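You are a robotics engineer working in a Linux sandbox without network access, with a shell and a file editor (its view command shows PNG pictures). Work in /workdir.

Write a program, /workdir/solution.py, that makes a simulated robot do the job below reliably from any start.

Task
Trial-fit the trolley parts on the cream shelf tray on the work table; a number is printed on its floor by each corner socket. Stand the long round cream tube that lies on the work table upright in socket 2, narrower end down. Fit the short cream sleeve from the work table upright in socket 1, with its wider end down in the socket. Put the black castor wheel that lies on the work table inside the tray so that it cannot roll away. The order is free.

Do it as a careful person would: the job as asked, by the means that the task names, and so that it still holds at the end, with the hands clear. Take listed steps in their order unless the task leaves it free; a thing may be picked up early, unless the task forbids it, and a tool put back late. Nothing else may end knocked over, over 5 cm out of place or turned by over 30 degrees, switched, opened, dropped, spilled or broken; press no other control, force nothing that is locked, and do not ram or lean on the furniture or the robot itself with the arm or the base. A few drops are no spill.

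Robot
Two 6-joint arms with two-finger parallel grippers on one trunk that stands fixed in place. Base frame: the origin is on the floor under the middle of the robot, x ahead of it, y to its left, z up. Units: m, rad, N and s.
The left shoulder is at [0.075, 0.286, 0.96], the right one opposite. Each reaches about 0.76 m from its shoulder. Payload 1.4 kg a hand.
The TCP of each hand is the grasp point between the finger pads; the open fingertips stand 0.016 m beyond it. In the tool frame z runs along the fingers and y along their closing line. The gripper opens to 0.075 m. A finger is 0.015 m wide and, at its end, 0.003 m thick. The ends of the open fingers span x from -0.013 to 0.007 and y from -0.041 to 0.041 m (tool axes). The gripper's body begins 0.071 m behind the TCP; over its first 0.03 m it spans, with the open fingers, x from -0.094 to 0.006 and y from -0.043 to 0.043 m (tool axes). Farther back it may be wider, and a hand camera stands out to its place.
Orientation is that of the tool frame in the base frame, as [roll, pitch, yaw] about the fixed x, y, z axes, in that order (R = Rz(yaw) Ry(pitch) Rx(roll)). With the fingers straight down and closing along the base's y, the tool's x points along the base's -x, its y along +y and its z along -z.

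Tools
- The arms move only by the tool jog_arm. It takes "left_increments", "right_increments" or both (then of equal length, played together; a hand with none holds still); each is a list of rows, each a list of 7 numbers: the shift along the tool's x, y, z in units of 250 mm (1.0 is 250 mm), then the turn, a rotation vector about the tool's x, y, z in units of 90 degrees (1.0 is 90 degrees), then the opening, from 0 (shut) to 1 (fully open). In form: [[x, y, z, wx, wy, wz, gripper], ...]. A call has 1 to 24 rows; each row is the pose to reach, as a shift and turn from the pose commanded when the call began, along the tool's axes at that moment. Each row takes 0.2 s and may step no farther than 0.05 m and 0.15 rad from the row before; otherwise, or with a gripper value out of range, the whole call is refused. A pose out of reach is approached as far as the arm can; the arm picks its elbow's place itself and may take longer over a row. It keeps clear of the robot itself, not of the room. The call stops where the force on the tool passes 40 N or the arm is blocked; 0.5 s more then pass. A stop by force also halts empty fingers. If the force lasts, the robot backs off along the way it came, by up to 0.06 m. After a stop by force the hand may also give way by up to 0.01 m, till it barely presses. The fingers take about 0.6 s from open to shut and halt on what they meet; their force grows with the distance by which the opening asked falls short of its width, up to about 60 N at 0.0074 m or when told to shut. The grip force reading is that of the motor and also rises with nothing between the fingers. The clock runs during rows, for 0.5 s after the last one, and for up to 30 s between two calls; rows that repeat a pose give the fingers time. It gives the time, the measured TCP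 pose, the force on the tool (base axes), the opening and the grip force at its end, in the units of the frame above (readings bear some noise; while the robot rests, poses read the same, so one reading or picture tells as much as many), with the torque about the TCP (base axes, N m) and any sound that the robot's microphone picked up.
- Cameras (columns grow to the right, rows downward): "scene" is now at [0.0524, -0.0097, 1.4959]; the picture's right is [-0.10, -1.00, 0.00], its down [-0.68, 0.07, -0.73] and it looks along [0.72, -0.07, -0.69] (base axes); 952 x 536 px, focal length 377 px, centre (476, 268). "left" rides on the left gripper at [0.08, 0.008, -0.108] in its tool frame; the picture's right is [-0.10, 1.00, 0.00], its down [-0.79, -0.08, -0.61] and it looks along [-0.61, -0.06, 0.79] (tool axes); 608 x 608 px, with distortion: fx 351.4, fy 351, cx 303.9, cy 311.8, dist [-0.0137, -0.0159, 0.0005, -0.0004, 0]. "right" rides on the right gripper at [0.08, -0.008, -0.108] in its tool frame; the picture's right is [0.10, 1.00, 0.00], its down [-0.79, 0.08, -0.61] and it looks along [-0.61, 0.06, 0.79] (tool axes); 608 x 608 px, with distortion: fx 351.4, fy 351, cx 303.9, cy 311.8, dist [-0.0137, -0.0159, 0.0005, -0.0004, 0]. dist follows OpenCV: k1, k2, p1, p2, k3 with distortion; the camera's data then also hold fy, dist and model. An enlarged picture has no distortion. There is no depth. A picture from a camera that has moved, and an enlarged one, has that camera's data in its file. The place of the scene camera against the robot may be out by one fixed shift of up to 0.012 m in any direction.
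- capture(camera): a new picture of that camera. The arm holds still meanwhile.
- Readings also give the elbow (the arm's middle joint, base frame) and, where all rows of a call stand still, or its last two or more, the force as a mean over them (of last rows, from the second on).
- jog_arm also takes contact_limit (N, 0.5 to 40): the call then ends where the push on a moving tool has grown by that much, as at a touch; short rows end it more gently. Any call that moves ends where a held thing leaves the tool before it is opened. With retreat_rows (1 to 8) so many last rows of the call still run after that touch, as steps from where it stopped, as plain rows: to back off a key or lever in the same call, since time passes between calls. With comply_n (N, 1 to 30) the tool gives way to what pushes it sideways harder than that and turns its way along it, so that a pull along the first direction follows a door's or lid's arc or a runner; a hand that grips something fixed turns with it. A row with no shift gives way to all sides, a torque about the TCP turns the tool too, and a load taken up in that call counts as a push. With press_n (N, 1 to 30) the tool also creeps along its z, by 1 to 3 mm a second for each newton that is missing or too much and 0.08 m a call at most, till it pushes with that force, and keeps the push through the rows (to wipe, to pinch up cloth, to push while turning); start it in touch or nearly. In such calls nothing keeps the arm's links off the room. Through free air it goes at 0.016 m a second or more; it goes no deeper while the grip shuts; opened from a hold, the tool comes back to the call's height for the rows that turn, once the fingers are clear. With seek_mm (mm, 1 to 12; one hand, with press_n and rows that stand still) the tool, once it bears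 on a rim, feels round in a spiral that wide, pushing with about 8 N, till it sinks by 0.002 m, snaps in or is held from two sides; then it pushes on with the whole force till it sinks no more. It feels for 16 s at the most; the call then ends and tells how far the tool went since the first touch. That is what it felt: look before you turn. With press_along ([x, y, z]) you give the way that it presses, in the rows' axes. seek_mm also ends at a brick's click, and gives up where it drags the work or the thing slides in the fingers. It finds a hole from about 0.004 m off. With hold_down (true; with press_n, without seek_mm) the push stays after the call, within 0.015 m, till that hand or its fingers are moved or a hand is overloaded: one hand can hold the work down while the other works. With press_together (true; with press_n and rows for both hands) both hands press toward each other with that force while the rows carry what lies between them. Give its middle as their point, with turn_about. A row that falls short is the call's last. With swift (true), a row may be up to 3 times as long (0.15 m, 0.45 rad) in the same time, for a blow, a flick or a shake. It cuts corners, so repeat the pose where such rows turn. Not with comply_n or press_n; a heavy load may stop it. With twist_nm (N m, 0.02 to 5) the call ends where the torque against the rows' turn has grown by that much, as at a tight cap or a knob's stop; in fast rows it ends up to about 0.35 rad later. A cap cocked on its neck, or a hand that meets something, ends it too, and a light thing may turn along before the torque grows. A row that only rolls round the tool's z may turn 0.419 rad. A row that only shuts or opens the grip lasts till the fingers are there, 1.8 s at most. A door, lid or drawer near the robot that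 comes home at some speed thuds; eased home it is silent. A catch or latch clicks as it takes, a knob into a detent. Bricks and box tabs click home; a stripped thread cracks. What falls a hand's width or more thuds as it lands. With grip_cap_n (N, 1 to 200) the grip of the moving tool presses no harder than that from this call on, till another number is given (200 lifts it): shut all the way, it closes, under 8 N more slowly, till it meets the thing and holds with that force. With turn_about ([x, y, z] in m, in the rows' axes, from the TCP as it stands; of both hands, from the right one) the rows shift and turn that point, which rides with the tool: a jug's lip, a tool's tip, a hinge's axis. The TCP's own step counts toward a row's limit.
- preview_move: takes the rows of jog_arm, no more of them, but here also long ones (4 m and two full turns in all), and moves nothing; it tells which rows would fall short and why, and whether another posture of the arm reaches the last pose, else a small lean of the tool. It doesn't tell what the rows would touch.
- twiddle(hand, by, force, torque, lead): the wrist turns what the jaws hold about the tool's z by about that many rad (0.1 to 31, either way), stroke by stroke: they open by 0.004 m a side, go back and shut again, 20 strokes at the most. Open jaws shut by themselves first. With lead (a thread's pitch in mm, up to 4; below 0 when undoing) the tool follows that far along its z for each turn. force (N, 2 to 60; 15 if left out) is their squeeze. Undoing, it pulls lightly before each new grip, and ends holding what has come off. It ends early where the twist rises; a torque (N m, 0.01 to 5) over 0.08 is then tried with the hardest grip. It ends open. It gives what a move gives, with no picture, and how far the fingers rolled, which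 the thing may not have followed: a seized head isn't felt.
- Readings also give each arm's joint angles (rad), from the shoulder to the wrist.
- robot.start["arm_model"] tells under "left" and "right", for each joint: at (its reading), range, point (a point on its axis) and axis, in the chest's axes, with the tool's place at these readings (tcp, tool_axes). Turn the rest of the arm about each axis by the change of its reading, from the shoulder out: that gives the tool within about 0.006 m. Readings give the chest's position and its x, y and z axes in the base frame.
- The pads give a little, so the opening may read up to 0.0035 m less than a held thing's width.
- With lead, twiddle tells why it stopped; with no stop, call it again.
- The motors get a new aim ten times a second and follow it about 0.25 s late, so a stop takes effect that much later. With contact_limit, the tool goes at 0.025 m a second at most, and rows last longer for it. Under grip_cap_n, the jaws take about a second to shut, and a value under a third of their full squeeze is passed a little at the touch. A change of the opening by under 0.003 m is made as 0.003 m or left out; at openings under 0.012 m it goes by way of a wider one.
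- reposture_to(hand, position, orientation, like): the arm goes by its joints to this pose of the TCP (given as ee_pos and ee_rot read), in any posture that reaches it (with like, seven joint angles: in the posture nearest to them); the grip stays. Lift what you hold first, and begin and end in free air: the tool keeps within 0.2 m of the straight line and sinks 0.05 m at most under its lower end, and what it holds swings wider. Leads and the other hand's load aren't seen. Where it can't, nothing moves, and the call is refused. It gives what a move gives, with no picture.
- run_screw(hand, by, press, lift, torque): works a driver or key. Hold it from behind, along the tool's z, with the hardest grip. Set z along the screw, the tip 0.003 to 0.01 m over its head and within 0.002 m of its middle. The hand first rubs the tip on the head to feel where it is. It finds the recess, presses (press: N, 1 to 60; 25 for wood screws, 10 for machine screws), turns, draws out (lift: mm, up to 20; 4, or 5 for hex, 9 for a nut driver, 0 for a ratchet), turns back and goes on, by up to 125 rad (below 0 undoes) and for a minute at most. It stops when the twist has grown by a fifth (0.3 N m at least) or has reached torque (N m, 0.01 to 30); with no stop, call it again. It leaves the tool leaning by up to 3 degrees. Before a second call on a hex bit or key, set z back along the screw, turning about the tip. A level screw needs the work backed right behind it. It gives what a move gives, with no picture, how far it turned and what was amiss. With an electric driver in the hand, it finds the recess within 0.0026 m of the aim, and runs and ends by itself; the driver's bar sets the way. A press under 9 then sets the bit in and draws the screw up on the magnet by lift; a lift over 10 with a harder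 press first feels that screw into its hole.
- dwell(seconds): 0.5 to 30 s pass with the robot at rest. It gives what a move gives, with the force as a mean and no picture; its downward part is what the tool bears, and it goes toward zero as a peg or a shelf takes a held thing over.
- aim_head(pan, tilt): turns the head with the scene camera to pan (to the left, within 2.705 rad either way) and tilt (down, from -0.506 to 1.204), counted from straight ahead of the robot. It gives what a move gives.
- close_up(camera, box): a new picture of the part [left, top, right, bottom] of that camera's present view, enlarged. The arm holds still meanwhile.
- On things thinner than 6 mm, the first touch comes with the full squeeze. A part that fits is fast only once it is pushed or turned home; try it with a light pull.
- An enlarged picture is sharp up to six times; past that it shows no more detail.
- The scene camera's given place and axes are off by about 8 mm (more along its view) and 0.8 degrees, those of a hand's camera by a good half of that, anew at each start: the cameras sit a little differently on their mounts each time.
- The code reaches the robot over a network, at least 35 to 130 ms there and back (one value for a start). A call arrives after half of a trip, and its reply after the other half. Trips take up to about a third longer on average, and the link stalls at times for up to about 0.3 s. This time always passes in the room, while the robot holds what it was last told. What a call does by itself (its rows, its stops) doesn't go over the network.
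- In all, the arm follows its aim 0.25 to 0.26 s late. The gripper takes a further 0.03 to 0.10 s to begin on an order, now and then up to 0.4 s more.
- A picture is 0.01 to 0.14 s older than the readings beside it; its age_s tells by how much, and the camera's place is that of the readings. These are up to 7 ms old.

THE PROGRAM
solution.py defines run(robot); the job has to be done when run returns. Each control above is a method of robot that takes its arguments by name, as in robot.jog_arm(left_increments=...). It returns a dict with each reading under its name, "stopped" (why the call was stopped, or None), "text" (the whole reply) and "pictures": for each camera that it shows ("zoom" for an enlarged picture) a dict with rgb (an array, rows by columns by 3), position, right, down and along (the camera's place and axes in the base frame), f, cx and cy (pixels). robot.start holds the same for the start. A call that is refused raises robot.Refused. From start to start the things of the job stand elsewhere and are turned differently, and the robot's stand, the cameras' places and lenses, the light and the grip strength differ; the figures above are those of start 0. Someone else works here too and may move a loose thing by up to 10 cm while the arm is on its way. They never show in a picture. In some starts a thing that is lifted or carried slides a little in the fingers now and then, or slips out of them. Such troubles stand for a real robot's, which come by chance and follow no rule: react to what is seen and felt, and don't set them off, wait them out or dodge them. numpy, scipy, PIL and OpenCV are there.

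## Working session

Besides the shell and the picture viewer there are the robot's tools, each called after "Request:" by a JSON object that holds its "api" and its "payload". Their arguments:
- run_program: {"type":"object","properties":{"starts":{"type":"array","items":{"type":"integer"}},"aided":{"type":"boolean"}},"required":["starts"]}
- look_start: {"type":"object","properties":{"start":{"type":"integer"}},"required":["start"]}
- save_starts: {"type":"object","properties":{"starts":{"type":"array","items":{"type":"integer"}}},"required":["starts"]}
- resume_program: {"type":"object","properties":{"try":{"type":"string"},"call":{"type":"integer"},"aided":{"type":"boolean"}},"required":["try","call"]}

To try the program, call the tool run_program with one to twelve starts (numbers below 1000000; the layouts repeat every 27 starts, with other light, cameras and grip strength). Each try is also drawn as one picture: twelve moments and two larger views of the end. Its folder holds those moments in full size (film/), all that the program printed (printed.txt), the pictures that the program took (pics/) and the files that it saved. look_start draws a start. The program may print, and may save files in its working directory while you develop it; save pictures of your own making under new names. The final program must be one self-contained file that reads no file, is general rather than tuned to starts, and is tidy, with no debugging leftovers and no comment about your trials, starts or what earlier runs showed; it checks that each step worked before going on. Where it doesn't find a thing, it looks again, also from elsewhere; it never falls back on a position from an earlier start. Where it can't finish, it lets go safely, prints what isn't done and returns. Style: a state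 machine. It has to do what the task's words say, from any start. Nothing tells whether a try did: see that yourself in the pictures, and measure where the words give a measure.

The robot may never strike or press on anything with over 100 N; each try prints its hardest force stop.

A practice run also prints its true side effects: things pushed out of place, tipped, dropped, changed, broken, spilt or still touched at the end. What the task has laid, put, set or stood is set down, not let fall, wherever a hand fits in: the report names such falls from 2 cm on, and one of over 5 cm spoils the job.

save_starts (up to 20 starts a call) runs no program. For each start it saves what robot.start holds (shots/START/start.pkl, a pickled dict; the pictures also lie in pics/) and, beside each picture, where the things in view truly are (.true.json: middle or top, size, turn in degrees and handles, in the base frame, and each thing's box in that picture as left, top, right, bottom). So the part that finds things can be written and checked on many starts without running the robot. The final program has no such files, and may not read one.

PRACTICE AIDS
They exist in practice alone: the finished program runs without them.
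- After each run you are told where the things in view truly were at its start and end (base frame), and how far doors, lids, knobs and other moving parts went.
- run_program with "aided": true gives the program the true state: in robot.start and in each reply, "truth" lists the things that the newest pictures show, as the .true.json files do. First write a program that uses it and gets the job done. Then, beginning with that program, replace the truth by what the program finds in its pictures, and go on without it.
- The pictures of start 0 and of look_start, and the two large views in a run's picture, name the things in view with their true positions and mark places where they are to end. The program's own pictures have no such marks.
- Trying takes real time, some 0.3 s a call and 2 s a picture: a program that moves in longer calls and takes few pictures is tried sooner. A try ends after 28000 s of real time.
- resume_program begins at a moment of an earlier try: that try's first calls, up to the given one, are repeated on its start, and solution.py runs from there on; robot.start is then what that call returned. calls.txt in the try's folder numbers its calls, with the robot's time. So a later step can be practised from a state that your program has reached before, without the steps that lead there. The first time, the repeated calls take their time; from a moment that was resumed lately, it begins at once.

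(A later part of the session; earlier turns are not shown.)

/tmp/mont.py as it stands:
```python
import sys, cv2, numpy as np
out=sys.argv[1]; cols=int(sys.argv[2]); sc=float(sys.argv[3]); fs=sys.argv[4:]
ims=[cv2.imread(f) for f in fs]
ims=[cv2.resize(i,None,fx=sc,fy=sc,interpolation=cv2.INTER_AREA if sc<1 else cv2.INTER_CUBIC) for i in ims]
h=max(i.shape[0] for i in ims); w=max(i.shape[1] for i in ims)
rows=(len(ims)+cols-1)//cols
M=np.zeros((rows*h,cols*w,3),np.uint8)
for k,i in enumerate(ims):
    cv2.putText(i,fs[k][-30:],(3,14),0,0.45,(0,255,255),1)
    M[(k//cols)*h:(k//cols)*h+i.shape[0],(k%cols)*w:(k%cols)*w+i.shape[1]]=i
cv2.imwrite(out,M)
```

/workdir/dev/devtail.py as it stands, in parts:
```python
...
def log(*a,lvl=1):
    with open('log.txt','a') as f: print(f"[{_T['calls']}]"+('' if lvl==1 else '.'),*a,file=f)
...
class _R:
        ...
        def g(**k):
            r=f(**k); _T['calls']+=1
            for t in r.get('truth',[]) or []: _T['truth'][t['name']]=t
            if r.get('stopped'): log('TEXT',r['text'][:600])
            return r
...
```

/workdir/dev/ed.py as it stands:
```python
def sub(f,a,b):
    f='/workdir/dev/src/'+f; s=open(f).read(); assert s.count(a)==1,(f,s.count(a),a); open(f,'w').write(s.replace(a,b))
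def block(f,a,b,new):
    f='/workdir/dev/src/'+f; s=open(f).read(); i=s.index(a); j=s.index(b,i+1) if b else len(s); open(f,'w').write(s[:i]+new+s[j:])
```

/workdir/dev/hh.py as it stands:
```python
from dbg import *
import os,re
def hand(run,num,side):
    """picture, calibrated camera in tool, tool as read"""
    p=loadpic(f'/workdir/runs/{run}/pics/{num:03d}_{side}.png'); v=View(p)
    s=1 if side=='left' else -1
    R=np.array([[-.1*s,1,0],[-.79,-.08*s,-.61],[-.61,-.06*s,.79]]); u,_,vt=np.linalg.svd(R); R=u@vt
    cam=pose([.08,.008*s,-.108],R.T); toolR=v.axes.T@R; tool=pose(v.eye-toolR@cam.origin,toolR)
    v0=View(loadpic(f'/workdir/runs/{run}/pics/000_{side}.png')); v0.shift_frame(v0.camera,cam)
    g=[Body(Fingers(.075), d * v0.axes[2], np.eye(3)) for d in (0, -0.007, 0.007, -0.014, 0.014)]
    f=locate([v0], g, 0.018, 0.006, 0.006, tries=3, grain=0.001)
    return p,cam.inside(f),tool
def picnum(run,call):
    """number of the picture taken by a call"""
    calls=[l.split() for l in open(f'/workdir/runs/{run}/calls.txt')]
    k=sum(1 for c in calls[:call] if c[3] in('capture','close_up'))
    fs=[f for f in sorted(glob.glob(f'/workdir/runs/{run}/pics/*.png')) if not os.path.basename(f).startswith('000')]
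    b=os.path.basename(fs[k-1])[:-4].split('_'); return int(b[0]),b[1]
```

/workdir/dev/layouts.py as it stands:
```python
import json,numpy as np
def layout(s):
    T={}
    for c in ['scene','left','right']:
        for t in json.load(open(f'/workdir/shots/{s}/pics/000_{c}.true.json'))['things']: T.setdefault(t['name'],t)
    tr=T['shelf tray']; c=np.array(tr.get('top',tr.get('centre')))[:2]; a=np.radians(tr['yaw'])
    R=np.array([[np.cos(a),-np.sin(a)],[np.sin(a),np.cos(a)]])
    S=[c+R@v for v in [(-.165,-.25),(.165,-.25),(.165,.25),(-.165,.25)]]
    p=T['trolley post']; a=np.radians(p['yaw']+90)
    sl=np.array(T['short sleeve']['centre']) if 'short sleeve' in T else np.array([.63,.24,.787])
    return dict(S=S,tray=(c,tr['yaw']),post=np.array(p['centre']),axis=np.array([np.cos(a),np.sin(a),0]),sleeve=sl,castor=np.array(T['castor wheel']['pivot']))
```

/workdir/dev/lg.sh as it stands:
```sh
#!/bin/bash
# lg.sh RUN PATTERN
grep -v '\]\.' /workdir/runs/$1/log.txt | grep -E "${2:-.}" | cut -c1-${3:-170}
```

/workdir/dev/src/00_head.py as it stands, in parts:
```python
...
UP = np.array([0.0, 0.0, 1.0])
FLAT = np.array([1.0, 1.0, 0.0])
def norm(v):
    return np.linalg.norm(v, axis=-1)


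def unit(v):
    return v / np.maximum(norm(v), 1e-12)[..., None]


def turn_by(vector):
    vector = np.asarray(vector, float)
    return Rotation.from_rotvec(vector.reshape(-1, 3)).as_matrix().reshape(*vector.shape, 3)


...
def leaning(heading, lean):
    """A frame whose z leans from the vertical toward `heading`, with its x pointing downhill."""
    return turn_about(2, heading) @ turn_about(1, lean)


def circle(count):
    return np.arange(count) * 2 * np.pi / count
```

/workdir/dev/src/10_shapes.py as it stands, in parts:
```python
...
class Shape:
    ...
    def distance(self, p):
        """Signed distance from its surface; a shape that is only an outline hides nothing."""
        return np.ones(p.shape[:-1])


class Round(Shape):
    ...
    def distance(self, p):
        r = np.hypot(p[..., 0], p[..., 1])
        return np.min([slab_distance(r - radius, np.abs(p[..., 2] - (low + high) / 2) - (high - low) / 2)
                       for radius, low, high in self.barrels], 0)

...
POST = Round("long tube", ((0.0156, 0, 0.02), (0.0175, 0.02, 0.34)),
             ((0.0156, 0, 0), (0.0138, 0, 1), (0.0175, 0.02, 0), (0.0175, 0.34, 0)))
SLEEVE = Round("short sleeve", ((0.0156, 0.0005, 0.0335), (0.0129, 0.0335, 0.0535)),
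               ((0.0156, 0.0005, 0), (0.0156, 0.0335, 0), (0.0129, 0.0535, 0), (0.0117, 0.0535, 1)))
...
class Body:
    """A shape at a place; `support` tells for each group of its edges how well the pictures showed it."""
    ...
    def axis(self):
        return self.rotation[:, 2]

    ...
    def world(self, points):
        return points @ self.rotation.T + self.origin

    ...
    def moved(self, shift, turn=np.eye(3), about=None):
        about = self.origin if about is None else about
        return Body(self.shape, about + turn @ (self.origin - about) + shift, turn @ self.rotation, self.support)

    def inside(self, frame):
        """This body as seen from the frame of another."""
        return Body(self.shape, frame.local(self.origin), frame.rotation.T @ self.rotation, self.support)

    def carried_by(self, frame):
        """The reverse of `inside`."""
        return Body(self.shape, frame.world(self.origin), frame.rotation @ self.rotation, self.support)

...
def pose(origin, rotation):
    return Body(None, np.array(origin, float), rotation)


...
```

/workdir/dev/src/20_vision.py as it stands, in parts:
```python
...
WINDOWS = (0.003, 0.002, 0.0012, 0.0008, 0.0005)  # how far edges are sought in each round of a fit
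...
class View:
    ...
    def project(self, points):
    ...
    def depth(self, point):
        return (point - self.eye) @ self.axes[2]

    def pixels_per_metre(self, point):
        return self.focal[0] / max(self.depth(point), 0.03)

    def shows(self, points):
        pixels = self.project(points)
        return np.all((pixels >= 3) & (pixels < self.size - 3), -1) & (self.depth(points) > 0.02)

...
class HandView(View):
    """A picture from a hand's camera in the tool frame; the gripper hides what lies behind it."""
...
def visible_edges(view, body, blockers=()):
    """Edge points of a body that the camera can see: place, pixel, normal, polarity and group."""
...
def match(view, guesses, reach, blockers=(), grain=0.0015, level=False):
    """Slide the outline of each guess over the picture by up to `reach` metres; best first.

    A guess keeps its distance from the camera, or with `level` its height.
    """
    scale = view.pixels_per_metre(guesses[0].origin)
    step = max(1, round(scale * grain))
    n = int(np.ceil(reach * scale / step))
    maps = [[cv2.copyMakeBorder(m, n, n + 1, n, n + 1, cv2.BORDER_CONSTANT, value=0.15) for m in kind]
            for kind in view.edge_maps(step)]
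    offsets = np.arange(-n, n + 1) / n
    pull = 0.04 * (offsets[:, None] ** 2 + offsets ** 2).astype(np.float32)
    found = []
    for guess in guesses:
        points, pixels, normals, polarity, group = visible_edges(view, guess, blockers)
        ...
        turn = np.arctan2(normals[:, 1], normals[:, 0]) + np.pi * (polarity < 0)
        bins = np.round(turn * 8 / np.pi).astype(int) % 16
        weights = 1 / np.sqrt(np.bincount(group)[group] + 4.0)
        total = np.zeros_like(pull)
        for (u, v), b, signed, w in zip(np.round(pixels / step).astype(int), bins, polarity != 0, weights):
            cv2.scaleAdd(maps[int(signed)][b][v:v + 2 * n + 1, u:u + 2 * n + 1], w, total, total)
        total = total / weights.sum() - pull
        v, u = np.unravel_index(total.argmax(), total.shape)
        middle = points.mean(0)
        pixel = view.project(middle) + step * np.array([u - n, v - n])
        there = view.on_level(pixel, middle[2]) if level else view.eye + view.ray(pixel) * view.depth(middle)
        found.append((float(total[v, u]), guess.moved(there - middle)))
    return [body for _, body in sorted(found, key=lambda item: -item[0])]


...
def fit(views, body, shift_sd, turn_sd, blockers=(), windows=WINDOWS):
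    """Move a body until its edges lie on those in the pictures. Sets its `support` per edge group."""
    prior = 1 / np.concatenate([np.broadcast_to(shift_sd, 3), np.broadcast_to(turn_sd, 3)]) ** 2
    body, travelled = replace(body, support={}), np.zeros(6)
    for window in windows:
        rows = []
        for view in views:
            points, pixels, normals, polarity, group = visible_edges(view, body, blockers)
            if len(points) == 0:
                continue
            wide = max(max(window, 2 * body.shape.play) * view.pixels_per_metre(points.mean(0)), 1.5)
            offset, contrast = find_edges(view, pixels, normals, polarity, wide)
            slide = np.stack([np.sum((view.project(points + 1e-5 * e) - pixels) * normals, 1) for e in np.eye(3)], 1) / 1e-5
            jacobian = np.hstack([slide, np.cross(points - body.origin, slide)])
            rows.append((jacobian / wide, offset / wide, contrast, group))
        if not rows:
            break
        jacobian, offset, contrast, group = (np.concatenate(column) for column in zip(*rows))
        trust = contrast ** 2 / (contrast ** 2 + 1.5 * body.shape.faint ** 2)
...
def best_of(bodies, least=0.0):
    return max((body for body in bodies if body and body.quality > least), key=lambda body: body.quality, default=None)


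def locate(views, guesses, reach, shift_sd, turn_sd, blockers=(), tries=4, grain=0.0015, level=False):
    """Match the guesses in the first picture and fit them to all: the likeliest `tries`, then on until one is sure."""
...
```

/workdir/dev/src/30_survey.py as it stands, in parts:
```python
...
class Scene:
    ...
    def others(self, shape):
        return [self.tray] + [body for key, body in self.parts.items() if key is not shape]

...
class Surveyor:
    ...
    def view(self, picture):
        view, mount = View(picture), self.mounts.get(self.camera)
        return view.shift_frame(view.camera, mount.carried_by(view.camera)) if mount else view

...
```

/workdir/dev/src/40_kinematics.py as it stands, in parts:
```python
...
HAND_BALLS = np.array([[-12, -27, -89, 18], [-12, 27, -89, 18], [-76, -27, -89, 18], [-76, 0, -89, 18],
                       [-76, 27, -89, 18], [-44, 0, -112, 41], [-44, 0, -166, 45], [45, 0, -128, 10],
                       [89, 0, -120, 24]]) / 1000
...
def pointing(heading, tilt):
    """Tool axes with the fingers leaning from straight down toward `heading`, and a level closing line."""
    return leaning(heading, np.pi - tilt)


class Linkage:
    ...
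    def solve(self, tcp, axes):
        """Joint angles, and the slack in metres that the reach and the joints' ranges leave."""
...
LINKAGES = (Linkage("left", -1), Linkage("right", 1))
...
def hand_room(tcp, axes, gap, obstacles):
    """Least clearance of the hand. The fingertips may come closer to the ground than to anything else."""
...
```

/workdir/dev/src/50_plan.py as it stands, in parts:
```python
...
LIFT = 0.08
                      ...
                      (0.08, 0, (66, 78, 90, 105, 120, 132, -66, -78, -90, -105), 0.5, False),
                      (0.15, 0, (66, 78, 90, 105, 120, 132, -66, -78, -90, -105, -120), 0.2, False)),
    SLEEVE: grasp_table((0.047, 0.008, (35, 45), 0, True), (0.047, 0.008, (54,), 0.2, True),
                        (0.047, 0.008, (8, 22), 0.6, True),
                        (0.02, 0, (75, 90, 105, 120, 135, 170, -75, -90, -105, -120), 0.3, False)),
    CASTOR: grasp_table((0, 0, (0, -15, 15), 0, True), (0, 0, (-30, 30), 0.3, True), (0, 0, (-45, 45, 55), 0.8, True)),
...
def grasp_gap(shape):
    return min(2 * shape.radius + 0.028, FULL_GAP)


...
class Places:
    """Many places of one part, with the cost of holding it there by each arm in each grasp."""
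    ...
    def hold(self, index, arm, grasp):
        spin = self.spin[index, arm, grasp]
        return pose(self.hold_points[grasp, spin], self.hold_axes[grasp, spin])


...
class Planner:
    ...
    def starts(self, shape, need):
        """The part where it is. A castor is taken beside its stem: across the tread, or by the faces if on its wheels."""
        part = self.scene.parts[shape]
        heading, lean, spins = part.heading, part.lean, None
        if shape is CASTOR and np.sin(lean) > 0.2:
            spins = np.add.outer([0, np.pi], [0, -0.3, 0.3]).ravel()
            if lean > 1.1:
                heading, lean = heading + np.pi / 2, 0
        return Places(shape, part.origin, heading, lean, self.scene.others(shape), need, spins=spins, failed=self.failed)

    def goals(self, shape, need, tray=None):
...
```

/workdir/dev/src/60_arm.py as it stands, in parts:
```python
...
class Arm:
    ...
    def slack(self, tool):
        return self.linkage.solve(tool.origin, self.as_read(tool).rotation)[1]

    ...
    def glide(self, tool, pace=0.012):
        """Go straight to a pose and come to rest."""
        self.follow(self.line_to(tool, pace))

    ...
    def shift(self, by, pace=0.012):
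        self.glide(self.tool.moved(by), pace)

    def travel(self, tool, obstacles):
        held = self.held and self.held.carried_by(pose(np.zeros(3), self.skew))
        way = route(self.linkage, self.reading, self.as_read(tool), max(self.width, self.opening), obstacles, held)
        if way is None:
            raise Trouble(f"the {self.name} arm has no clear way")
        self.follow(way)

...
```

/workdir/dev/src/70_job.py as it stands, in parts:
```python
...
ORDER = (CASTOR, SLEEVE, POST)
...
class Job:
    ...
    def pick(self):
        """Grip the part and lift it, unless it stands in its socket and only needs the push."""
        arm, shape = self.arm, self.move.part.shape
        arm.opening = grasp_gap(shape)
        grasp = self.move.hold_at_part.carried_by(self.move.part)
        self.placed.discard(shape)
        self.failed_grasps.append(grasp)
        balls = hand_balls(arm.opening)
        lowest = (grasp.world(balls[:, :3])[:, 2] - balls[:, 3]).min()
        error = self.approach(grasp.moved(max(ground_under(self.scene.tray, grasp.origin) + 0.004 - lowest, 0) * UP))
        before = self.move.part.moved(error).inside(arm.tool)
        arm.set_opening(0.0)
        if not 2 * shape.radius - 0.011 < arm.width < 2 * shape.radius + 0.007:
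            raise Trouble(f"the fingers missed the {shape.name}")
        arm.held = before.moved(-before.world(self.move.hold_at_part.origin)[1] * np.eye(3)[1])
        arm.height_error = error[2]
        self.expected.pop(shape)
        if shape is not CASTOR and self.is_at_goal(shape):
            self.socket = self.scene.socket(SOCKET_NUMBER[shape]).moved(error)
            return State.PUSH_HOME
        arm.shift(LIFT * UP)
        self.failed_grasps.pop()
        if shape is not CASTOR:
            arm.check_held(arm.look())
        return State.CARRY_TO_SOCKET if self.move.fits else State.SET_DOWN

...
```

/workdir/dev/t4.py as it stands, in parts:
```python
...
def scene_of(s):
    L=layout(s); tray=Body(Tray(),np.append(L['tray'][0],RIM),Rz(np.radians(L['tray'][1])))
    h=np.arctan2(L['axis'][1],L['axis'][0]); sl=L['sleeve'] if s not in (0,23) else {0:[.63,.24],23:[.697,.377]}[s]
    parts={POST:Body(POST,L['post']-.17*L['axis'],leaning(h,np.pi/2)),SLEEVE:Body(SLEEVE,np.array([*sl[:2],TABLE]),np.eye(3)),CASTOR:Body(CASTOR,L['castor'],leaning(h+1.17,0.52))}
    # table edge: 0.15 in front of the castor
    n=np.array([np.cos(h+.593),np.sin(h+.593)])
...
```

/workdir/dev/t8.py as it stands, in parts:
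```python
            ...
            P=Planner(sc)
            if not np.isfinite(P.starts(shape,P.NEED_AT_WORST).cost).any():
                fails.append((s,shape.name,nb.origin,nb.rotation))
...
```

```bash
cd /workdir/dev && cat > t9.py <<'EOF'
from t4 import *
fails=pickle.load(open('/tmp/fails.pkl','rb'))
fails.append((0,'long tube',np.array([.736,-.436,.7775])-.17*np.array([np.cos(-.848),np.sin(-.848),0]),leaning(-.848,np.pi/2)))
for s,name,o,R in fails:
    shape={k.name:k for k in ORDER}[name]; base=scene_of(s); b=Body(shape,o,R); ob=base.others(shape); res=[]
    if shape is POST: G=[(h,t) for h in (.02,.03,.045,.064,.08,.1,.12,.15,.26) for t in (66,78,90,105,120,126,132,140,146,-66,-90,-105,-120,-132)]; spins=circle(2)
    elif shape is SLEEVE: G=[(.047,t) for t in (54,58,62)]; spins=circle(24)
    else: continue
    for h,t in G:
      for sp in spins:
        ax=pointing(sp,np.radians(t)); hold=pose(h*UP-(0.008*ax[:,2] if shape is SLEEVE else 0),ax); g=hold.carried_by(b)
        if g.axis[2]>-.3: continue
        palm=(shape.distance(hold.world(HAND_BALLS[:,:3]))-HAND_BALLS[:,3]).min()
        for L in LINKAGES:
            sl=L.solve(g.origin,g.rotation)[1]; up=L.solve(g.origin+.08*UP,g.rotation)[1]; up3=L.solve(g.origin+.03*UP,g.rotation)[1]
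            room=min(hand_room(g.origin-d*g.axis,g.rotation,grasp_gap(shape),ob) for d in (0,.027,.08))
            if sl>0 and room>-.006 and palm>0: res.append((round(sl*1000),f'{h}/{t} s{sl*1000:.0f}/{up3*1000:.0f}/{up*1000:.0f} r{room*1000:.0f} p{palm*1000:.0f}'))
    print(s,name,o[:2].round(2),[r[1] for r in sorted(res,reverse=True)[:5]])
EOF
python t9.py
```

```text
0 long tube [ 0.6  -0.26] ['0.02/126 s64/61/50 r-4 p54', '0.03/126 s57/53/43 r-1 p51', '0.045/126 s46/42/32 r-4 p50', '0.02/120 s45/41/30 r2 p55', '0.03/120 s37/33/22 r6 p54']
0 long tube [ 0.59 -0.25] ['0.045/132 s67/64/55 r-4 p46', '0.03/126 s59/56/45 r-2 p51', '0.045/126 s49/45/35 r3 p50', '0.03/120 s41/36/25 r-1 p54', '0.064/126 s35/32/22 r-3 p48']
6 long tube [ 0.63 -0.21] ['0.064/140 s12/10/2 r-0 p38', '0.08/140 s5/3/-4 r2 p36', '0.02/-120 s4/4/4 r7 p52', '0.045/132 s3/0/-9 r4 p46', '0.03/-120 s1/1/1 r11 p46']
6 long tube [ 0.61 -0.22] ['0.064/140 s35/33/25 r2 p38', '0.03/132 s33/29/20 r-2 p49', '0.08/140 s28/26/18 r2 p36', '0.045/132 s26/23/14 r5 p46', '0.02/126 s24/20/10 r-0 p54']
6 long tube [ 0.54 -0.34] ['0.03/126 s118/118/111 r-3 p51', '0.02/126 s118/118/118 r2 p54', '0.03/132 s115/115/115 r-1 p49', '0.02/132 s114/114/114 r-3 p52', '0.02/120 s112/108/95 r7 p55']
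6 long tube [ 0.59 -0.16] ['0.02/126 s37/33/23 r-4 p54', '0.045/126 s25/21/11 r-1 p50', '0.02/120 s23/19/8 r8 p55', '0.12/140 s19/17/10 r-4 p5', '0.03/120 s18/14/3 r7 p54']
6 short sleeve [0.76 0.42] ['0.047/62 s25/24/19 r5 p69', '0.047/62 s21/20/14 r5 p69', '0.047/62 s17/16/10 r5 p69', '0.047/58 s14/12/5 r15 p69', '0.047/58 s10/8/1 r15 p69']
14 long tube [ 0.56 -0.1 ] ['0.02/126 s26/22/11 r-4 p54', '0.02/-105 s23/19/10 r0 p55', '0.064/-120 s22/22/20 r-5 p26', '0.045/126 s20/16/6 r3 p50', '0.03/-105 s20/17/8 r5 p50']
23 long tube [ 0.61 -0.19] ['0.02/132 s40/36/27 r3 p52', '0.03/132 s35/32/22 r-4 p49', '0.02/126 s25/22/12 r8 p54', '0.03/126 s20/17/7 r2 p51', '0.045/126 s12/9/-1 r-4 p50']
23 short sleeve [0.78 0.41] ['0.047/62 s10/9/3 r5 p69', '0.047/62 s6/5/-1 r5 p69', '0.047/62 s2/1/-5 r5 p69']
23 short sleeve [0.76 0.4 ] ['0.047/62 s26/25/19 r5 p69', '0.047/62 s23/22/16 r5 p69', '0.047/62 s16/15/9 r5 p69', '0.047/58 s14/13/6 r15 p69', '0.047/58 s12/10/3 r15 p69']
24 long tube [ 0.57 -0.12] ['0.045/132 s78/75/66 r-2 p46', '0.045/126 s55/52/42 r4 p50', '0.03/120 s46/42/31 r-5 p54', '0.045/120 s31/27/16 r5 p52']
0 long tube [ 0.62 -0.31] ['0.02/126 s29/25/15 r-5 p54', '0.03/126 s23/19/9 r-5 p51', '0.064/132 s19/16/7 r-4 p44', '0.1/140 s18/16/9 r2 p25', '0.045/126 s14/10/1 r-2 p50']
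```

```bash
cd /workdir && dev/lg.sh 024_start80 'move|sight|TROUBLE|off ' 150 | sed -n 20,60p; ls runs/024_start80/snap | sed -n 20,60p | tr '\n' ' '
```

```text
[97]   sight Round (0.69, [0.8, -0.2, -1.3], [-0.3, 0.6, 0.5])
[97]   off 0.08 [-4.9, -3.0, -0.2] [-0.1, 0.6, -0.2]
[99]   sight Round (0.75, [1.3, -1.6, -0.9], [0.1, -0.7, -0.1])
[99]   off 0.035 [3.0, -2.4, -1.0] [0.9, -0.2, 0.0]
[102]   sight Round (0.74, [0.7, 0.5, -0.9], [-0.1, -2.2, 0.1])
[102]   off 0.0 [2.0, 1.4, -2.3] [1.9, -1.2, -0.0]
[106]   sight Round (0.78, [-2.0, 0.9, 0.8], [0.4, 0.6, -0.6])
[106]   off 0.0 [-9.8, 2.5, 0.0] [-0.2, -0.6, 0.0]
[108]   sight Round (0.74, [0.5, 1.8, -0.8], [-0.3, -1.7, 0.3])
[108]   off 0.0 [2.4, 2.5, -1.9] [1.2, -0.8, 0.1]
[115]   sight Tray (0.89, [-10.3, 4.7, 0.1], [0.1, 2.3, -0.1])
[118]   sight Tray (0.87, [-2.4, 3.7, 1.0], [0.1, 0.1, -0.1])
[121]   sight Tray (0.76, [0.3, 1.2, -1.3], [-0.1, 0.5, 0.1])
[124]   sight Tray (0.79, [0.2, 0.2, -0.4], [-0.1, 0.3, 0.1])
[127]   sight Tray (0.79, [0.2, 0.1, -0.1], [0.0, 0.5, -0.1])
[133]   sight Tray (0.86, [-1.1, -0.3, 2.3], [-0.0, 0.3, 0.0])
[136]   sight Tray (0.88, [-1.2, -0.5, 0.5], [0.1, 1.4, -0.1])
[139]   sight Tray (0.87, [-12.6, -0.5, 2.6], [0.2, -3.2, -0.2])
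[142]   sight Tray (0.77, [11.0, 0.1, 1.3], [-0.1, 1.2, 0.1])
[145]   sight Tray (0.81, [0.3, 0.4, -1.1], [0.0, -0.3, -0.0])
[171] move long tube SLIDE_TRAY left [0.06 0.   1.15 0.   1.  ] [474.1, 154.6, 805.0] [0.0, 0.0, 0.0] False
[195] move long tube PICK left [0.08 0.   2.3  0.5  0.  ] [250.0, 490.0, 777.5] [-0.1, -0.3, 19.6] False
[200]   sight Round (0.81, [-17.4, -10.2, -1.1], [-0.5, -3.4, -0.5])
[200]   off 0.08 [-10.8, -17.5, -4.4] [-2.0, -2.8, 0.4]
[202]   sight Round (0.8, [-0.2, -0.8, 0.5], [-0.1, -0.2, -0.1])
[202]   off 0.08 [-0.4, -0.4, -0.8] [-0.1, -0.3, -0.2]
[204]   sight Round (0.77, [-1.3, 3.2, 0.2], [-0.1, 0.1, -0.1])
[204]   off 0.035 [-3.2, 3.2, 2.2] [-0.1, 0.3, -0.2]
[207]   sight Round (0.37, [8.5, -0.6, -0.3], [-0.6, -2.2, -0.6])
[207] TROUBLE the long tube isn't where it was seen
[223] move long tube PICK left [0.08 0.   2.3  0.5  0.  ] [250.0, 490.0, 777.5] [-0.1, -0.3, 19.6] False
[228]   sight Round (0.74, [-19.1, -10.6, -0.4], [-0.6, -3.2, -0.6])
[228]   off 0.08 [-14.8, -6.8, -0.2] [-1.7, -2.6, 1.1]
[230]   sight Round (0.8, [1.3, -0.5, -0.6], [-0.1, -0.3, -0.1])
[230]   off 0.08 [-0.4, -1.1, -1.5] [-0.3, -0.4, 0.1]
[232]   sight Round (0.79, [-1.3, 3.8, 0.6], [-0.1, -0.0, -0.1])
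[232]   off 0.035 [-1.9, 5.0, 2.4] [-0.3, 0.1, -0.0]
[235]   sight Round (0.4, [6.0, -1.1, 12.6], [-0.4, 0.9, -0.4])
[235] TROUBLE the long tube isn't where it was seen
[252] move long tube PICK left [0.08 0.   2.3  0.5  0.  ] [250.0, 490.0, 777.5] [-0.1, -0.3, 19.6] False
[257]   sight Round (0.81, [-17.6, -10.4, -1.4], [-0.6, -3.2, -0.6])
118_1.jpg 118_9.jpg 121_2.jpg 121_3.jpg 121_4.jpg 124_5.jpg 124_6.jpg 124_7.jpg 127_0.jpg 127_8.jpg 127_9.jpg 133_1.jpg 133_2.jpg 133_3.jpg 136_4.jpg 136_5.jpg 136_6.jpg 139_7.jpg 139_8.jpg 139_9.jpg 142_0.jpg 142_1.jpg 142_2.jpg 145_3.jpg 145_4.jpg 145_5.jpg 151_6.jpg 154_7.jpg 177_8.jpg 200_9.jpg 202_0.jpg 204_1.jpg 207_2.jpg 228_3.jpg 230_4.jpg 232_5.jpg 235_6.jpg 257_7.jpg 259_8.jpg 261_9.jpg 263_0.jpg 
```

```bash
cd /workdir/runs/024_start80 && python /tmp/mont.py /tmp/m.png 4 0.45 snap/202_0.jpg snap/204_1.jpg snap/207_2.jpg snap/235_6.jpg
```

```text
(no output)
```

View /tmp/m.png

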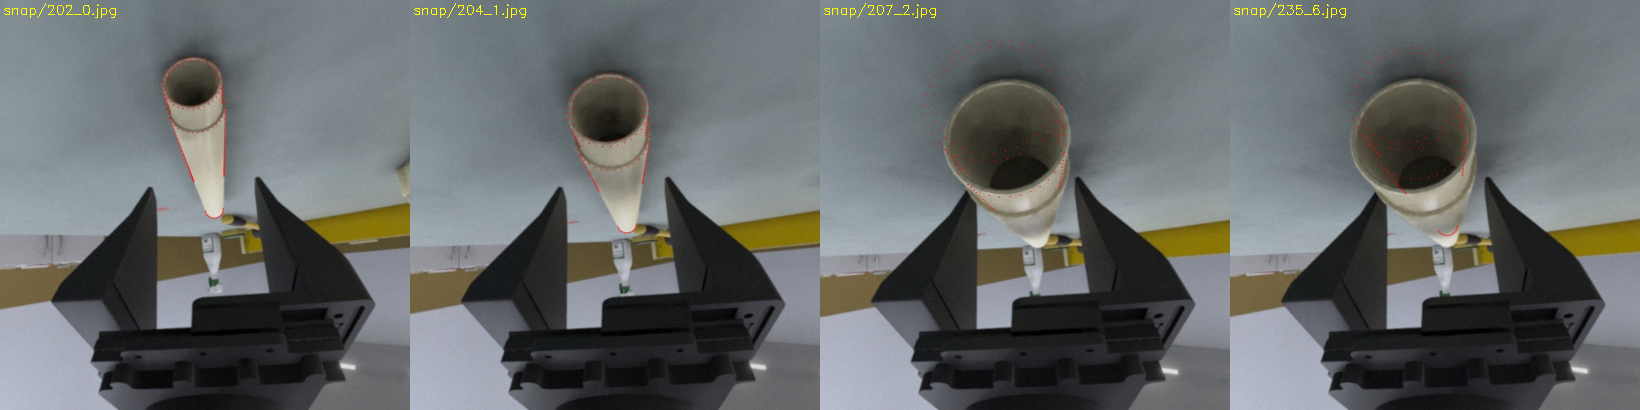

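```bash
cd /workdir/dev && cat > t10.py <<'EOF'
from hh import *
run='024_start80'
L=open(f'/workdir/runs/{run}/log.txt').read().split('\n')
import re
calls=[int(re.match(r'\[(\d+)',l).group(1)) for l in L if 'sight Round' in l and 195<int(re.match(r'\[(\d+)',l).group(1))<640]
print(calls)
def getv(c):
    n,side=picnum(run,c); p,cam,tool=hand(run,n,side); return HandView(p,cam,0.063),tool
v,tool=getv(202)
ax=pointing(0,np.radians(132)); hold=pose(.08*UP,ax)
g=Body(POST,np.zeros(3),np.eye(3)).inside(hold.moved(-.08*hold.axis))
b=locate([v],[g],.02,.01,.06); print(b.quality,b.origin-g.origin); world=b.carried_by(tool)
rng=np.random.default_rng(0)
for c in (204,207,235,265):
    v,tool=getv(c); e=world.inside(tool)
    t=best_of([fit([v],e.moved(rng.normal(0,.003,3)),.01,.06,windows=(.012,.008,.005,*WINDOWS)) for _ in range(12)])
    print(c,'best',round(t.quality,2),(t.origin-e.origin)*1000)
    for name,fn in dict(direct=lambda e:fit([v],e,.01,.06),wide=lambda e:fit([v],e,.01,.06,windows=(.008,.005,*WINDOWS)),
                   loc=lambda e:locate([v],[e.moved(d*.015*unit(e.world(.08*UP)-v.eye)) for d in (0,-.25,.25,-.5,.5)],.015,.01,.06,tries=3)).items():
        r=[fn(t.moved(rng.normal(0,.003,3),turn_by(rng.normal(0,.01,3)),np.zeros(3))) for _ in range(20)]
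        print('  ',name,sum(x.quality>t.quality-.1 and norm(x.origin-t.origin)<.002 for x in r),'/20')
EOF
python t10.py
```

```text
[200, 202, 204, 207, 228, 230, 232, 235, 257, 259, 261, 263, 265, 286, 288, 290, 292, 313, 315, 317, 319, 321, 342, 344, 346, 349, 353, 357, 378, 380, 382, 385, 387, 408, 410, 412, 414, 416, 437, 439, 441, 443, 464, 466, 468, 470, 472, 495, 497, 499, 502, 523, 525, 527, 529, 531, 535, 539, 565, 567, 569, 571, 573, 575, 609, 611, 613]
0.7841777225803561 [ 0.0001 -0.     -0.0002]
204 best 0.79 [1.2106 3.3233 0.0909]
   direct 4 /20
   wide 17 /20
   loc 20 /20
207 best 0.76 [ 3.0583  3.6963 -0.0903]
   direct 3 /20
   wide 18 /20
   loc 0 /20
235 best 0.76 [ 2.9807  3.2762 -0.3713]
   direct 4 /20
   wide 14 /20
   loc 2 /20
265 best 0.8 [ 3.1102  3.6898 -0.2798]
   direct 3 /20
   wide 14 /20
   loc 1 /20
```

```bash
cd /workdir/dev && python - <<'EOF'
import sys; sys.path.insert(0,'/workdir/dev')
from ed import *
sub('20_vision.py',"""        middle = points.mean(0)
        pixel = view.project(middle)""","""        middle = np.average(points, 0, weights / view.depth(points) ** 3)
        pixel = view.project(middle)""")
EOF
python t10.py | tail -16
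```

```text
204 best 0.79 [1.2245 3.3224 0.2059]
   direct 4 /20
   wide 16 /20
   loc 20 /20
207 best 0.76 [ 3.076   3.6887 -0.0198]
   direct 3 /20
   wide 19 /20
   loc 0 /20
235 best 0.76 [ 2.8949  3.2343 -0.294 ]
   direct 4 /20
   wide 14 /20
   loc 1 /20
265 best 0.79 [ 3.1506  3.7036 -0.2603]
   direct 3 /20
   wide 14 /20
   loc 2 /20
```

```bash
cd /workdir/dev && python - <<'EOF'
import sys; sys.path.insert(0,'/workdir/dev')
from ed import *
sub('20_vision.py',"""        middle = np.average(points, 0, weights / view.depth(points) ** 3)
""","""        middle = view.foreground(points)
""")
sub('20_vision.py',"""view.pixels_per_metre(points.mean(0)), 1.5)""","""view.pixels_per_metre(view.foreground(points)), 1.5)""")
sub('20_vision.py',"""    def shows(self, points):
        pixels = self.project(points)
""","""    def foreground(self, points):
        \"\"\"The middle of the points, with the nearest counting most.\"\"\"
        return np.average(points, 0, self.depth(points) ** -4)

    def shows(self, points):
        pixels = self.project(points)
""")
EOF
python t10.py | tail -16
```

```text
204 best 0.78 [ 1.243   3.3076 -0.0137]
   direct 10 /20
   wide 18 /20
   loc 20 /20
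207 best 0.77 [ 3.0804  3.6359 -0.1568]
   direct 4 /20
   wide 20 /20
   loc 4 /20
235 best 0.78 [ 2.9049  3.2016 -0.4266]
   direct 6 /20
   wide 16 /20
   loc 1 /20
265 best 0.81 [ 3.1454  3.67   -0.385 ]
   direct 5 /20
   wide 18 /20
   loc 2 /20
```

```bash
cd /workdir/dev && cat >> t10.py <<'EOF'
v,tool=getv(207); e=world.inside(tool)
t=best_of([fit([v],e.moved(rng.normal(0,.003,3)),.01,.06,windows=(.012,.008,.005,*WINDOWS)) for _ in range(12)])
print('depth origin',v.depth(t.origin))
for grain in (.0015,.0008):
  for k in range(4):
    g=t.moved(rng.normal(0,.002,3)*(k>0)); m=match(v,[g],.015,grain=grain)[0]
    print(grain,((g.origin-t.origin)@v.axes.T*1000).round(1),((m.origin-t.origin)@v.axes.T*1000).round(1),round(fit([v],m,.01,.06).quality,2))
print(rnd(t.support)); print(np.bincount(visible_edges(v,t)[4]))
EOF
sed -i 's/^for c in (204,207,235,265):/for c in ():/' t10.py; python t10.py | tail -11
```

```text
depth origin 0.05756381471721827
0.0015 [0. 0. 0.] [-1.6 -7.8  0. ] 0.4
0.0015 [-2.8 -4.   0.8] [-2.8 -8.7  0.8] 0.37
0.0015 [ 1.3 -2.6 -1.3] [-1.8 -8.7 -1.3] 0.37
0.0015 [ 3.  -2.1  3.3] [-2.  -8.7  3.3] 0.4
0.0008 [0. 0. 0.] [-0.   0.9  0. ] 0.76
0.0008 [0.2 1.1 2.5] [-1.5 -0.7  2.5] 0.77
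0.0008 [1.1 1.5 2.2] [-1.6 -0.3  2.2] 0.73
0.0008 [-2.5 -0.1 -1.7] [ 0.   0.7 -1.7] 0.76
{0: 0.67, 1: 0.72, 2: 0.59, 4: 0.97, 5: 0.77, 6: 0.97, 7: 0.81}
[36 36 18  0 11 11  6  6]
```

```bash
cd /workdir/dev && python - <<'EOF'
import sys; sys.path.insert(0,'/workdir/dev')
from ed import *
sub('20_vision.py',"step = max(1, round(scale * grain))","step = int(np.clip(round(scale * grain), 1, 4))")
EOF
sed -i 's/^for c in ():/for c in (204,207,235,265):/' t10.py; python t10.py | grep -E 'best|loc'
python - <<'EOF'
import sys; sys.path.insert(0,'/workdir/dev')
from ed import *
sub('20_vision.py',"""        middle = view.foreground(points)
""","""        middle = points.mean(0)
""")
sub('20_vision.py',"""view.pixels_per_metre(view.foreground(points)), 1.5)""","""view.pixels_per_metre(points.mean(0)), 1.5)""")
sub('20_vision.py',"""    def foreground(self, points):
        \"\"\"The middle of the points, with the nearest counting most.\"\"\"
        return np.average(points, 0, self.depth(points) ** -4)

""","")
EOF
python t10.py | grep -E 'best|loc'
```

```text
204 best 0.78 [ 1.243   3.3076 -0.0137]
   loc 20 /20
207 best 0.77 [ 3.0804  3.6359 -0.1568]
   loc 20 /20
235 best 0.78 [ 2.9049  3.2016 -0.4266]
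   loc 18 /20
265 best 0.81 [ 3.1454  3.67   -0.385 ]
   loc 20 /20
204 best 0.79 [1.2106 3.3233 0.0909]
   loc 20 /20
207 best 0.76 [ 3.0583  3.6963 -0.0903]
   loc 20 /20
235 best 0.76 [ 2.9807  3.2762 -0.3713]
   loc 19 /20
265 best 0.8 [ 3.1102  3.6898 -0.2798]
   loc 20 /20
```

```bash
cd /workdir/dev && python - <<'EOF'
import sys; sys.path.insert(0,'/workdir/dev')
from ed import *
sub('50_plan.py',"""                      (0.15, 0, (66, 78, 90, 105, 120, 132, -66, -78, -90, -105, -120), 0.2, False)),
""","""                      (0.15, 0, (66, 78, 90, 105, 120, 132, -66, -78, -90, -105, -120), 0.2, False),
                      (0.07, 0, (140,), 1.5, False), (0.045, 0, (120, 126, 132), 1.5, False),
                      (0.025, 0, (120, 126, -105), 2.5, False), (0.28, 0, (-50, -60), 2.5, False)),
""")
sub('50_plan.py',"""                        (0.047, 0.008, (8, 22), 0.6, True),
""","""                        (0.047, 0.008, (8, 22), 0.6, True), (0.047, 0.008, (61,), 1.5, False),
""")
sub('50_plan.py',"""        return Places(shape, part.origin, heading, lean, self.scene.others(shape), need, spins=spins, failed=self.failed)
""","""        return Places(shape, part.origin, heading, lean, self.scene.others(shape), need, upward=LIFT / 2, spins=spins,
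                      failed=self.failed)
""")
sub('60_arm.py',"""    def travel(self, tool, obstacles):""","""    def lift(self):
        \"\"\"Raise the hand, drawing it in where the arm's reach would run out.\"\"\"
        top = self.tool.moved(LIFT * UP)
        self.glide(top.moved(unit((self.linkage.base - top.origin) * FLAT) * np.clip(0.02 - self.slack(top), 0, 0.03)))

    def travel(self, tool, obstacles):""")
sub('70_job.py',"        arm.shift(LIFT * UP)\n","        arm.lift()\n")
EOF
sed -i 's/if not np.isfinite(P.starts(shape,P.NEED_AT_WORST).cost).any():/if not np.isfinite(P.starts(shape,P.NEED_AT_WORST).cost).any():/' t8.py
python t8.py 1 12; python t8.py 2 40 | tail -25; time python t4.py $(seq 0 26)
```

```text
18 castor wheel [[0.202, -0.378], [0.202, -0.378]]
23 short sleeve [[0.777, 0.405], [0.777, 0.405]]
{'castor wheel': 324, 'short sleeve': 324, 'long tube': 324} 2
12 short sleeve [[0.202, 0.345], [0.202, 0.345]]
12 short sleeve [[0.203, 0.411], [0.203, 0.411]]
12 short sleeve [[0.202, 0.324], [0.202, 0.324]]
18 castor wheel [[0.2, -0.342], [0.2, -0.342]]
18 castor wheel [[0.199, -0.408], [0.199, -0.408]]
19 castor wheel [[0.199, -0.275], [0.199, -0.275]]
23 short sleeve [[0.78, 0.399], [0.78, 0.399]]
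23 short sleeve [[0.783, 0.393], [0.783, 0.393]]
23 short sleeve [[0.794, 0.369], [0.794, 0.369]]
23 short sleeve [[0.794, 0.388], [0.794, 0.388]]
23 short sleeve [[0.787, 0.369], [0.787, 0.369]]
26 short sleeve [[0.201, 0.319], [0.201, 0.319]]
26 short sleeve [[0.211, 0.332], [0.211, 0.332]]
{'castor wheel': 1080, 'short sleeve': 1080, 'long tube': 1080} 13
0 ca:R0/30>[ .56 -.1 ]0T(56,29,61) sh:L47/45(57,29,60) lo:R150/120>[ .46 -.31]-90(66,33,59) lo:R64/66(58,79,80) 1s
1 ca:R0/30>[.5 . ]0T(50,35,64) sh:L47/35(60,32,60) lo:R150/105>[ .39 -.21]-75(63,25,56) lo:R64/66(54,61,71) 2s
2 ca:R0/30>[ .6 -.1]0T(46,55,65) sh:L47/45(60,62,73) TRAY[-.07  .  ]0L[.51 .08] lo:R64/70(51,41,69) BACKL[.44 .08] 0s
3 ca:R0/30>[ .56 -.07]0T(45,46,63) sh:L47/35(62,37,54) lo:R150/105>[ .36 -.31]-90(48,25,49) lo:R64/66(45,61,77) 3s
4 ca:R0/45>[.6 . ]0T(50,48,66) sh:L47/35(57,35,55) lo:R150/105>[ .39 -.24]-90(60,30,55) lo:R64/66(51,48,72) 2s
5 ca:R0/30>[.5  .07]0T(50,41,70) sh:L47/35(49,24,51) lo:R150/120>[ .46 -.24]-90(63,23,63) lo:R64/66(58,69,75) 1s
6 ca:R0/45>[.6  .04]0T(50,42,69) sh:L47/45(55,35,58) lo:R150/120>[ .5  -.24]-90(69,29,67) lo:R64/66(63,63,71) 1s
7 ca:R0/15>[ .43 -.03]0T(47,50,62) TRAY[-.1  . ]0L[.45 .18] sh:R47/54(79,23,62) lo:R150/120>[.25 .11]0T(48,62,85) lo:L64/70(64,39,67) BACKL[.35 .18] 2s
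8 ca:R0/45>[ .6  -.03]0T(48,70,74) sh:R47/45(76,46,59) TRAY[-.08  .  ]0L[.51 .11] lo:R64/70(51,41,69) BACKL[.43 .11] 0s
9 ca:R0/30>[ .6 -.1]0T(46,54,65) TRAY[. .]17L[.54 .3 ] sh:L47/54(72,53,57) lo:R64/70(51,47,80) 1s
10 ca:R0/15>[ .5  -.17]0T(47,44,55) TRAY[-.06  .  ]0R[ .41 -.01] sh:L47/45(69,56,63) lo:R64/70(49,71,82) BACKR[ .35 -.01] 0s
11 ca:R0/45>[.56 .04]0T(48,48,68) sh:L47/35(51,29,48) lo:R150/120>[ .39 -.28]-90(56,24,60) lo:R64/66(48,62,103) 2s
12 ca:R0/30>[.53 .04]0T(51,54,70) sh:L47/35(67,62,61) lo:R64/70(56,43,70) 0s
13 ca:R0/0>[ .43 -.03]0T(53,48,74) TRAY[-.1  -.03]0R[ .46 -.14] sh:L47/35>[.46 .07]0T(49,21,58) sh:R47/54(80,40,62) lo:R150/120>[.25 .04]15T(61,43,74) lo:L64/70(68,38,67) BACKR[ .36 -.17] 4s
14 ca:R0/15>[ .39 -.1 ]0(60,30,56) ca:L0/30>[.6  .14]0T(68,24,62) sh:L47/45(50,24,52) lo:R150/120>[ .46 -.17]-75(66,18,68) lo:R64/66(65,62,73) 2s
15 ca:R0/30>[.5  .07]0T(51,38,70) sh:L47/35(52,18,47) lo:R150/120>[ .46 -.17]-75(66,18,68) lo:R64/66(65,68,76) 1s
16 ca:R0/30>[.39 .14]0T(55,41,72) TRAY[-.07 -.06]0L[.41 .03] sh:L47/35>[.5  .18]0T(45,18,54) sh:R47/54(73,18,66) lo:L150/120>[.29 .25]-30T(81,57,58) lo:L64/70(58,41,71) BACKL[ .34 -.03] 4s
17 ca:R0/15>[ .5  -.21]0T(46,43,53) TRAY[-.05  .03]0L[.41 .03] sh:L47/54(72,53,66) lo:R150/120>[ .29 -.45]-90(41,21,46) lo:R64/70(38,73,86) BACKL[.36 .06] 2s
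18 ca:R0/15>[.39 .  ]0T(49,43,62) TRAY[-.06  .06]0L[.46 .21] sh:L47/35>[.5  .14]0T(62,20,57) sh:R47/54(71,21,64) lo:R150/105>[ .29 -.17]-60(49,18,58) lo:L80/132>[.29 .42]90(77,74,61) lo:L64/70(36,55,68) BACKL[.4  .27] 5s
19 ca:R0/0>[.39 .  ]0T(53,49,75) TRAY[-.07  .  ]0R[ .43 -.13] sh:L47/35>[.5  .11]0T(50,19,57) sh:R47/54(71,27,63) lo:R150/120>[.25 .14]-15T(61,62,91) lo:L64/70(62,43,66) BACKR[ .36 -.13] 3s
20 ca:R0/30>[.53 .  ]0T(50,38,66) sh:L47/35(48,25,60) lo:R150/120>[ .46 -.24]-90(63,23,63) lo:R64/66(58,65,71) 1s
21 ca:R0/15>[ .53 -.21]0T(47,43,57) TRAY[-.05  .  ]0R[ .41 -.07] sh:L47/45(58,65,63) lo:R64/70(49,66,82) BACKR[ .36 -.07] 0s
22 ca:R0/30>[ .53 -.03]0T(50,34,62) sh:L47/35(50,31,55) lo:R150/120>[ .46 -.24]-90(63,23,63) lo:R64/66(58,65,71) 1s
23 ca:R0/30>[.53 .  ]0T(56,32,66) sh:L47/45(58,56,67) lo:R150/120>[ .5  -.24]-90(69,29,67) lo:R64/66(63,70,70) 1s
24 ca:R0/45>[.43 .21]0T(66,37,78) TRAY[-.04  .  ]-26L[.32 .45] sh:L47/35>[.29 .63]0(54,34,35) sh:L47/54(44,72,64) lo:R80/132>[ .39 -.14]60(69,31,69) lo:L64/66(88,56,56) BACKL[.34 .52] 5s
25 ca:R0/30>[.53 .04]0T(50,42,70) sh:L47/45(52,37,61) lo:R150/120>[ .46 -.24]-90(63,23,63) lo:R64/66(58,68,73) 1s
26 ca:R0/15>[.36 .07]0T(51,40,69) TRAY[-.06 -.03]9R[ .38 -.05] sh:L47/35>[.46 .11]0T(68,51,58) sh:R47/54(73,30,64) lo:R150/120>[.25 .14]-15T(64,54,91) lo:L64/70(62,43,65) BACKR[ .35 -.1 ] 4s
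real	0m53.194s
user	0m50.393s
sys	0m2.987s
```

```bash
cd /workdir && grep -nE 'cand short|short sleeve|^\[[0-9]+\] tray|== (FINISH|CHOOSE)|move' runs/024_start63/log.txt | tail -32 | cut -c1-220; cat dev/t7.py | head -40
```

```text
13:[16].    cand short sleeve [(0.73, np.True_), (0.73, np.True_)]
14:[16] tray [666.0, 59.7, 805.0] 7.2 0.84 {3: 0, 4: 1, 1: 2, 2: 3} from home [0.0, 0.0, 0.0] 0.0 true [0.662, 0.053, 0.771]
16:[16]    short sleeve [361.8, 192.8, 787.0] q 0.73 lean 0.3 head 22.5 err [1.8, 1.8, 0.0] 0  [-436.5, -135.8, -45.0]
18:[16] == CHOOSE
19:[16] move castor wheel PICK right [0.   0.   0.52 0.3  1.  ] [600.0, -105.0, 792.0] [8.0, -25.4, -34.3] False
68:[55].    cand short sleeve [(0.74, np.True_), (0.74, np.True_)]
69:[55] tray [666.0, 59.7, 805.0] 7.2 0.84 {3: 0, 4: 1, 1: 2, 2: 3} from home [-0.0, 0.0, 0.0] -0.0 true [0.662, 0.053, 0.771]
71:[55]    short sleeve [361.7, 192.7, 787.3] q 0.74 lean 0.3 head 18.2 err [1.7, 1.7, 0.3] 0  [-436.5, -135.9, -44.7]
73:[55] == CHOOSE
74:[55] move short sleeve SLIDE_TRAY left [0.05 0.01 0.61 0.   1.  ] [666.0, 59.7, 805.0] [0.0, -0.0, 17.2] False
98:[80].    cand short sleeve [(0.75, np.True_), (0.74, np.True_)]
99:[80] tray [666.4, 46.7, 805.0] 22.8 0.86 {3: 0, 4: 1, 1: 2, 2: 3} from home [0.4, -13.0, 0.0] 15.6 true [0.662, 0.04, 0.771]
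101:[80]    short sleeve [361.6, 192.6, 787.6] q 0.75 lean 0.3 head 19.4 err [1.6, 1.6, 0.6] 0  [-360.0, -148.6, -44.4]
103:[80] == CHOOSE
104:[80] move short sleeve PICK left [0.05 0.01 0.94 0.2  1.  ] [721.4, 341.2, 785.0] [0.0, -0.3, -19.4] True
152:[111]   release short sleeve ([0.727, 0.333, 0.811], 0)
163:[127].    cand short sleeve [(0.6, np.True_), (0.6, np.True_)]
164:[127] tray [669.0, 47.2, 805.0] 22.3 0.8 {3: 0, 4: 1, 1: 2, 2: 3} from home [3.0, -12.5, 0.0] 15.1 true [0.665, 0.04, 0.771]
166:[127]    short sleeve [725.7, 340.6, 811.9] q 0.6 lean 1.7 head 24.8 err [-1.3, 7.6, 0.9] 0 DONE [-1.8, -0.9, -20.0]
168:[127] == CHOOSE
169:[127] move long tube PICK right [0.06 0.   1.22 0.   1.  ] [421.5, 215.9, 785.0] [-26.0, -87.5, 25.9] True
236:[180].    cand short sleeve [(0.45, np.True_), (0.45, np.True_)]
237:[181].    cand short sleeve [(0.62, np.True_), (0.41, np.True_)]
238:[182].    cand short sleeve [(0.6, np.False_), (0.22, np.False_)]
239:[183].    cand short sleeve [(0.28, np.False_), (0.27, np.False_)]
240:[184].    cand short sleeve [(0.64, np.False_), (0.25, np.False_)]
241:[185].    cand short sleeve [(0.25, np.True_), (0.24, np.True_)]
242:[185].    cand short sleeve [(0.47, np.True_), (0.47, np.True_)]
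243:[185] tray [669.6, 48.0, 805.0] 22.1 0.64 {3: 0, 4: 1, 1: 2, 2: 3} from home [3.6, -11.7, 0.0] 14.9 true [0.665, 0.041, 0.771]
245:[185]    short sleeve [766.2, 359.4, 776.5] q 0.62 lean 88.5 head 25.2 err [37.2, 25.4, -34.5] 0  [13.4, 6.2, -29.2]
247:[185] == CHOOSE
248:[185] == FINISH
from dbg import *
import os
class Replay:
    """Feeds the pictures of a run in their order, from a given picture number on."""
    def __init__(s,run,first):
        s.files=[f for f in sorted(glob.glob(f'/workdir/runs/{run}/pics/*.png')) if int(os.path.basename(f)[:3])>=first]
    def aim_head(s,**k): pass
    def capture(s,camera): return {'pictures':{camera:loadpic(s.files.pop(0))}}
    def close_up(s,**k): return {'pictures':{'zoom':loadpic(s.files.pop(0))}}
if __name__=='__main__':
  for first in map(int,sys.argv[2:]):
    S=Surveyor(Replay(sys.argv[1],first)); S.capture('scene')
    (middle, heading), = oblongs(TopView(S.wide).cream, 0.54, 0.37, 1, 0.4)
    tray = Body(Tray(), np.append(middle, RIM), turn_about(2, heading - np.pi / 2))
    print(middle,heading)
    views=[S.view(S.robot.close_up()['pictures']['zoom']) for _ in range(4)]
    sockets = [locate([view], [socket_of(tray, i)], 0.05, 0.003, 0.005, level=True) for i, view in enumerate(views)]
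    print([(round(s.quality,2),rnd(s.support),(s.origin-socket_of(tray,i).origin).round(3)) for i,s in enumerate(sockets)])
    seen=[0,1,2,3]; spread = np.array([0.03, 0.03, 0.015, 0.02, 0.02, 0.1])
    bearings = unit(np.array([sockets[i].origin for i in seen]) - S.wide.eye)
    def misses(x):
        places = tray.moved(x[:3], turn_by(x[3:])).world(Tray.CORNERS[seen])
        return np.append((unit(places - S.wide.eye) - bearings) / 0.0005, x / spread)
    x = least_squares(misses, np.zeros(6), x_scale=spread).x
    t2 = fit(views, tray.moved(x[:3], turn_by(x[3:])), spread[:3], spread[3:]); print(x,t2.quality)
    for c,v in enumerate(views): print(rnd(digit_scores(v,t2,c)))
    sheet([draw(v,[s],size=300) for v,s in zip(views,sockets)]+[draw(v,[socket_of(t2,i)],size=300) for i,v in enumerate(views)],'/tmp/m.png')
```

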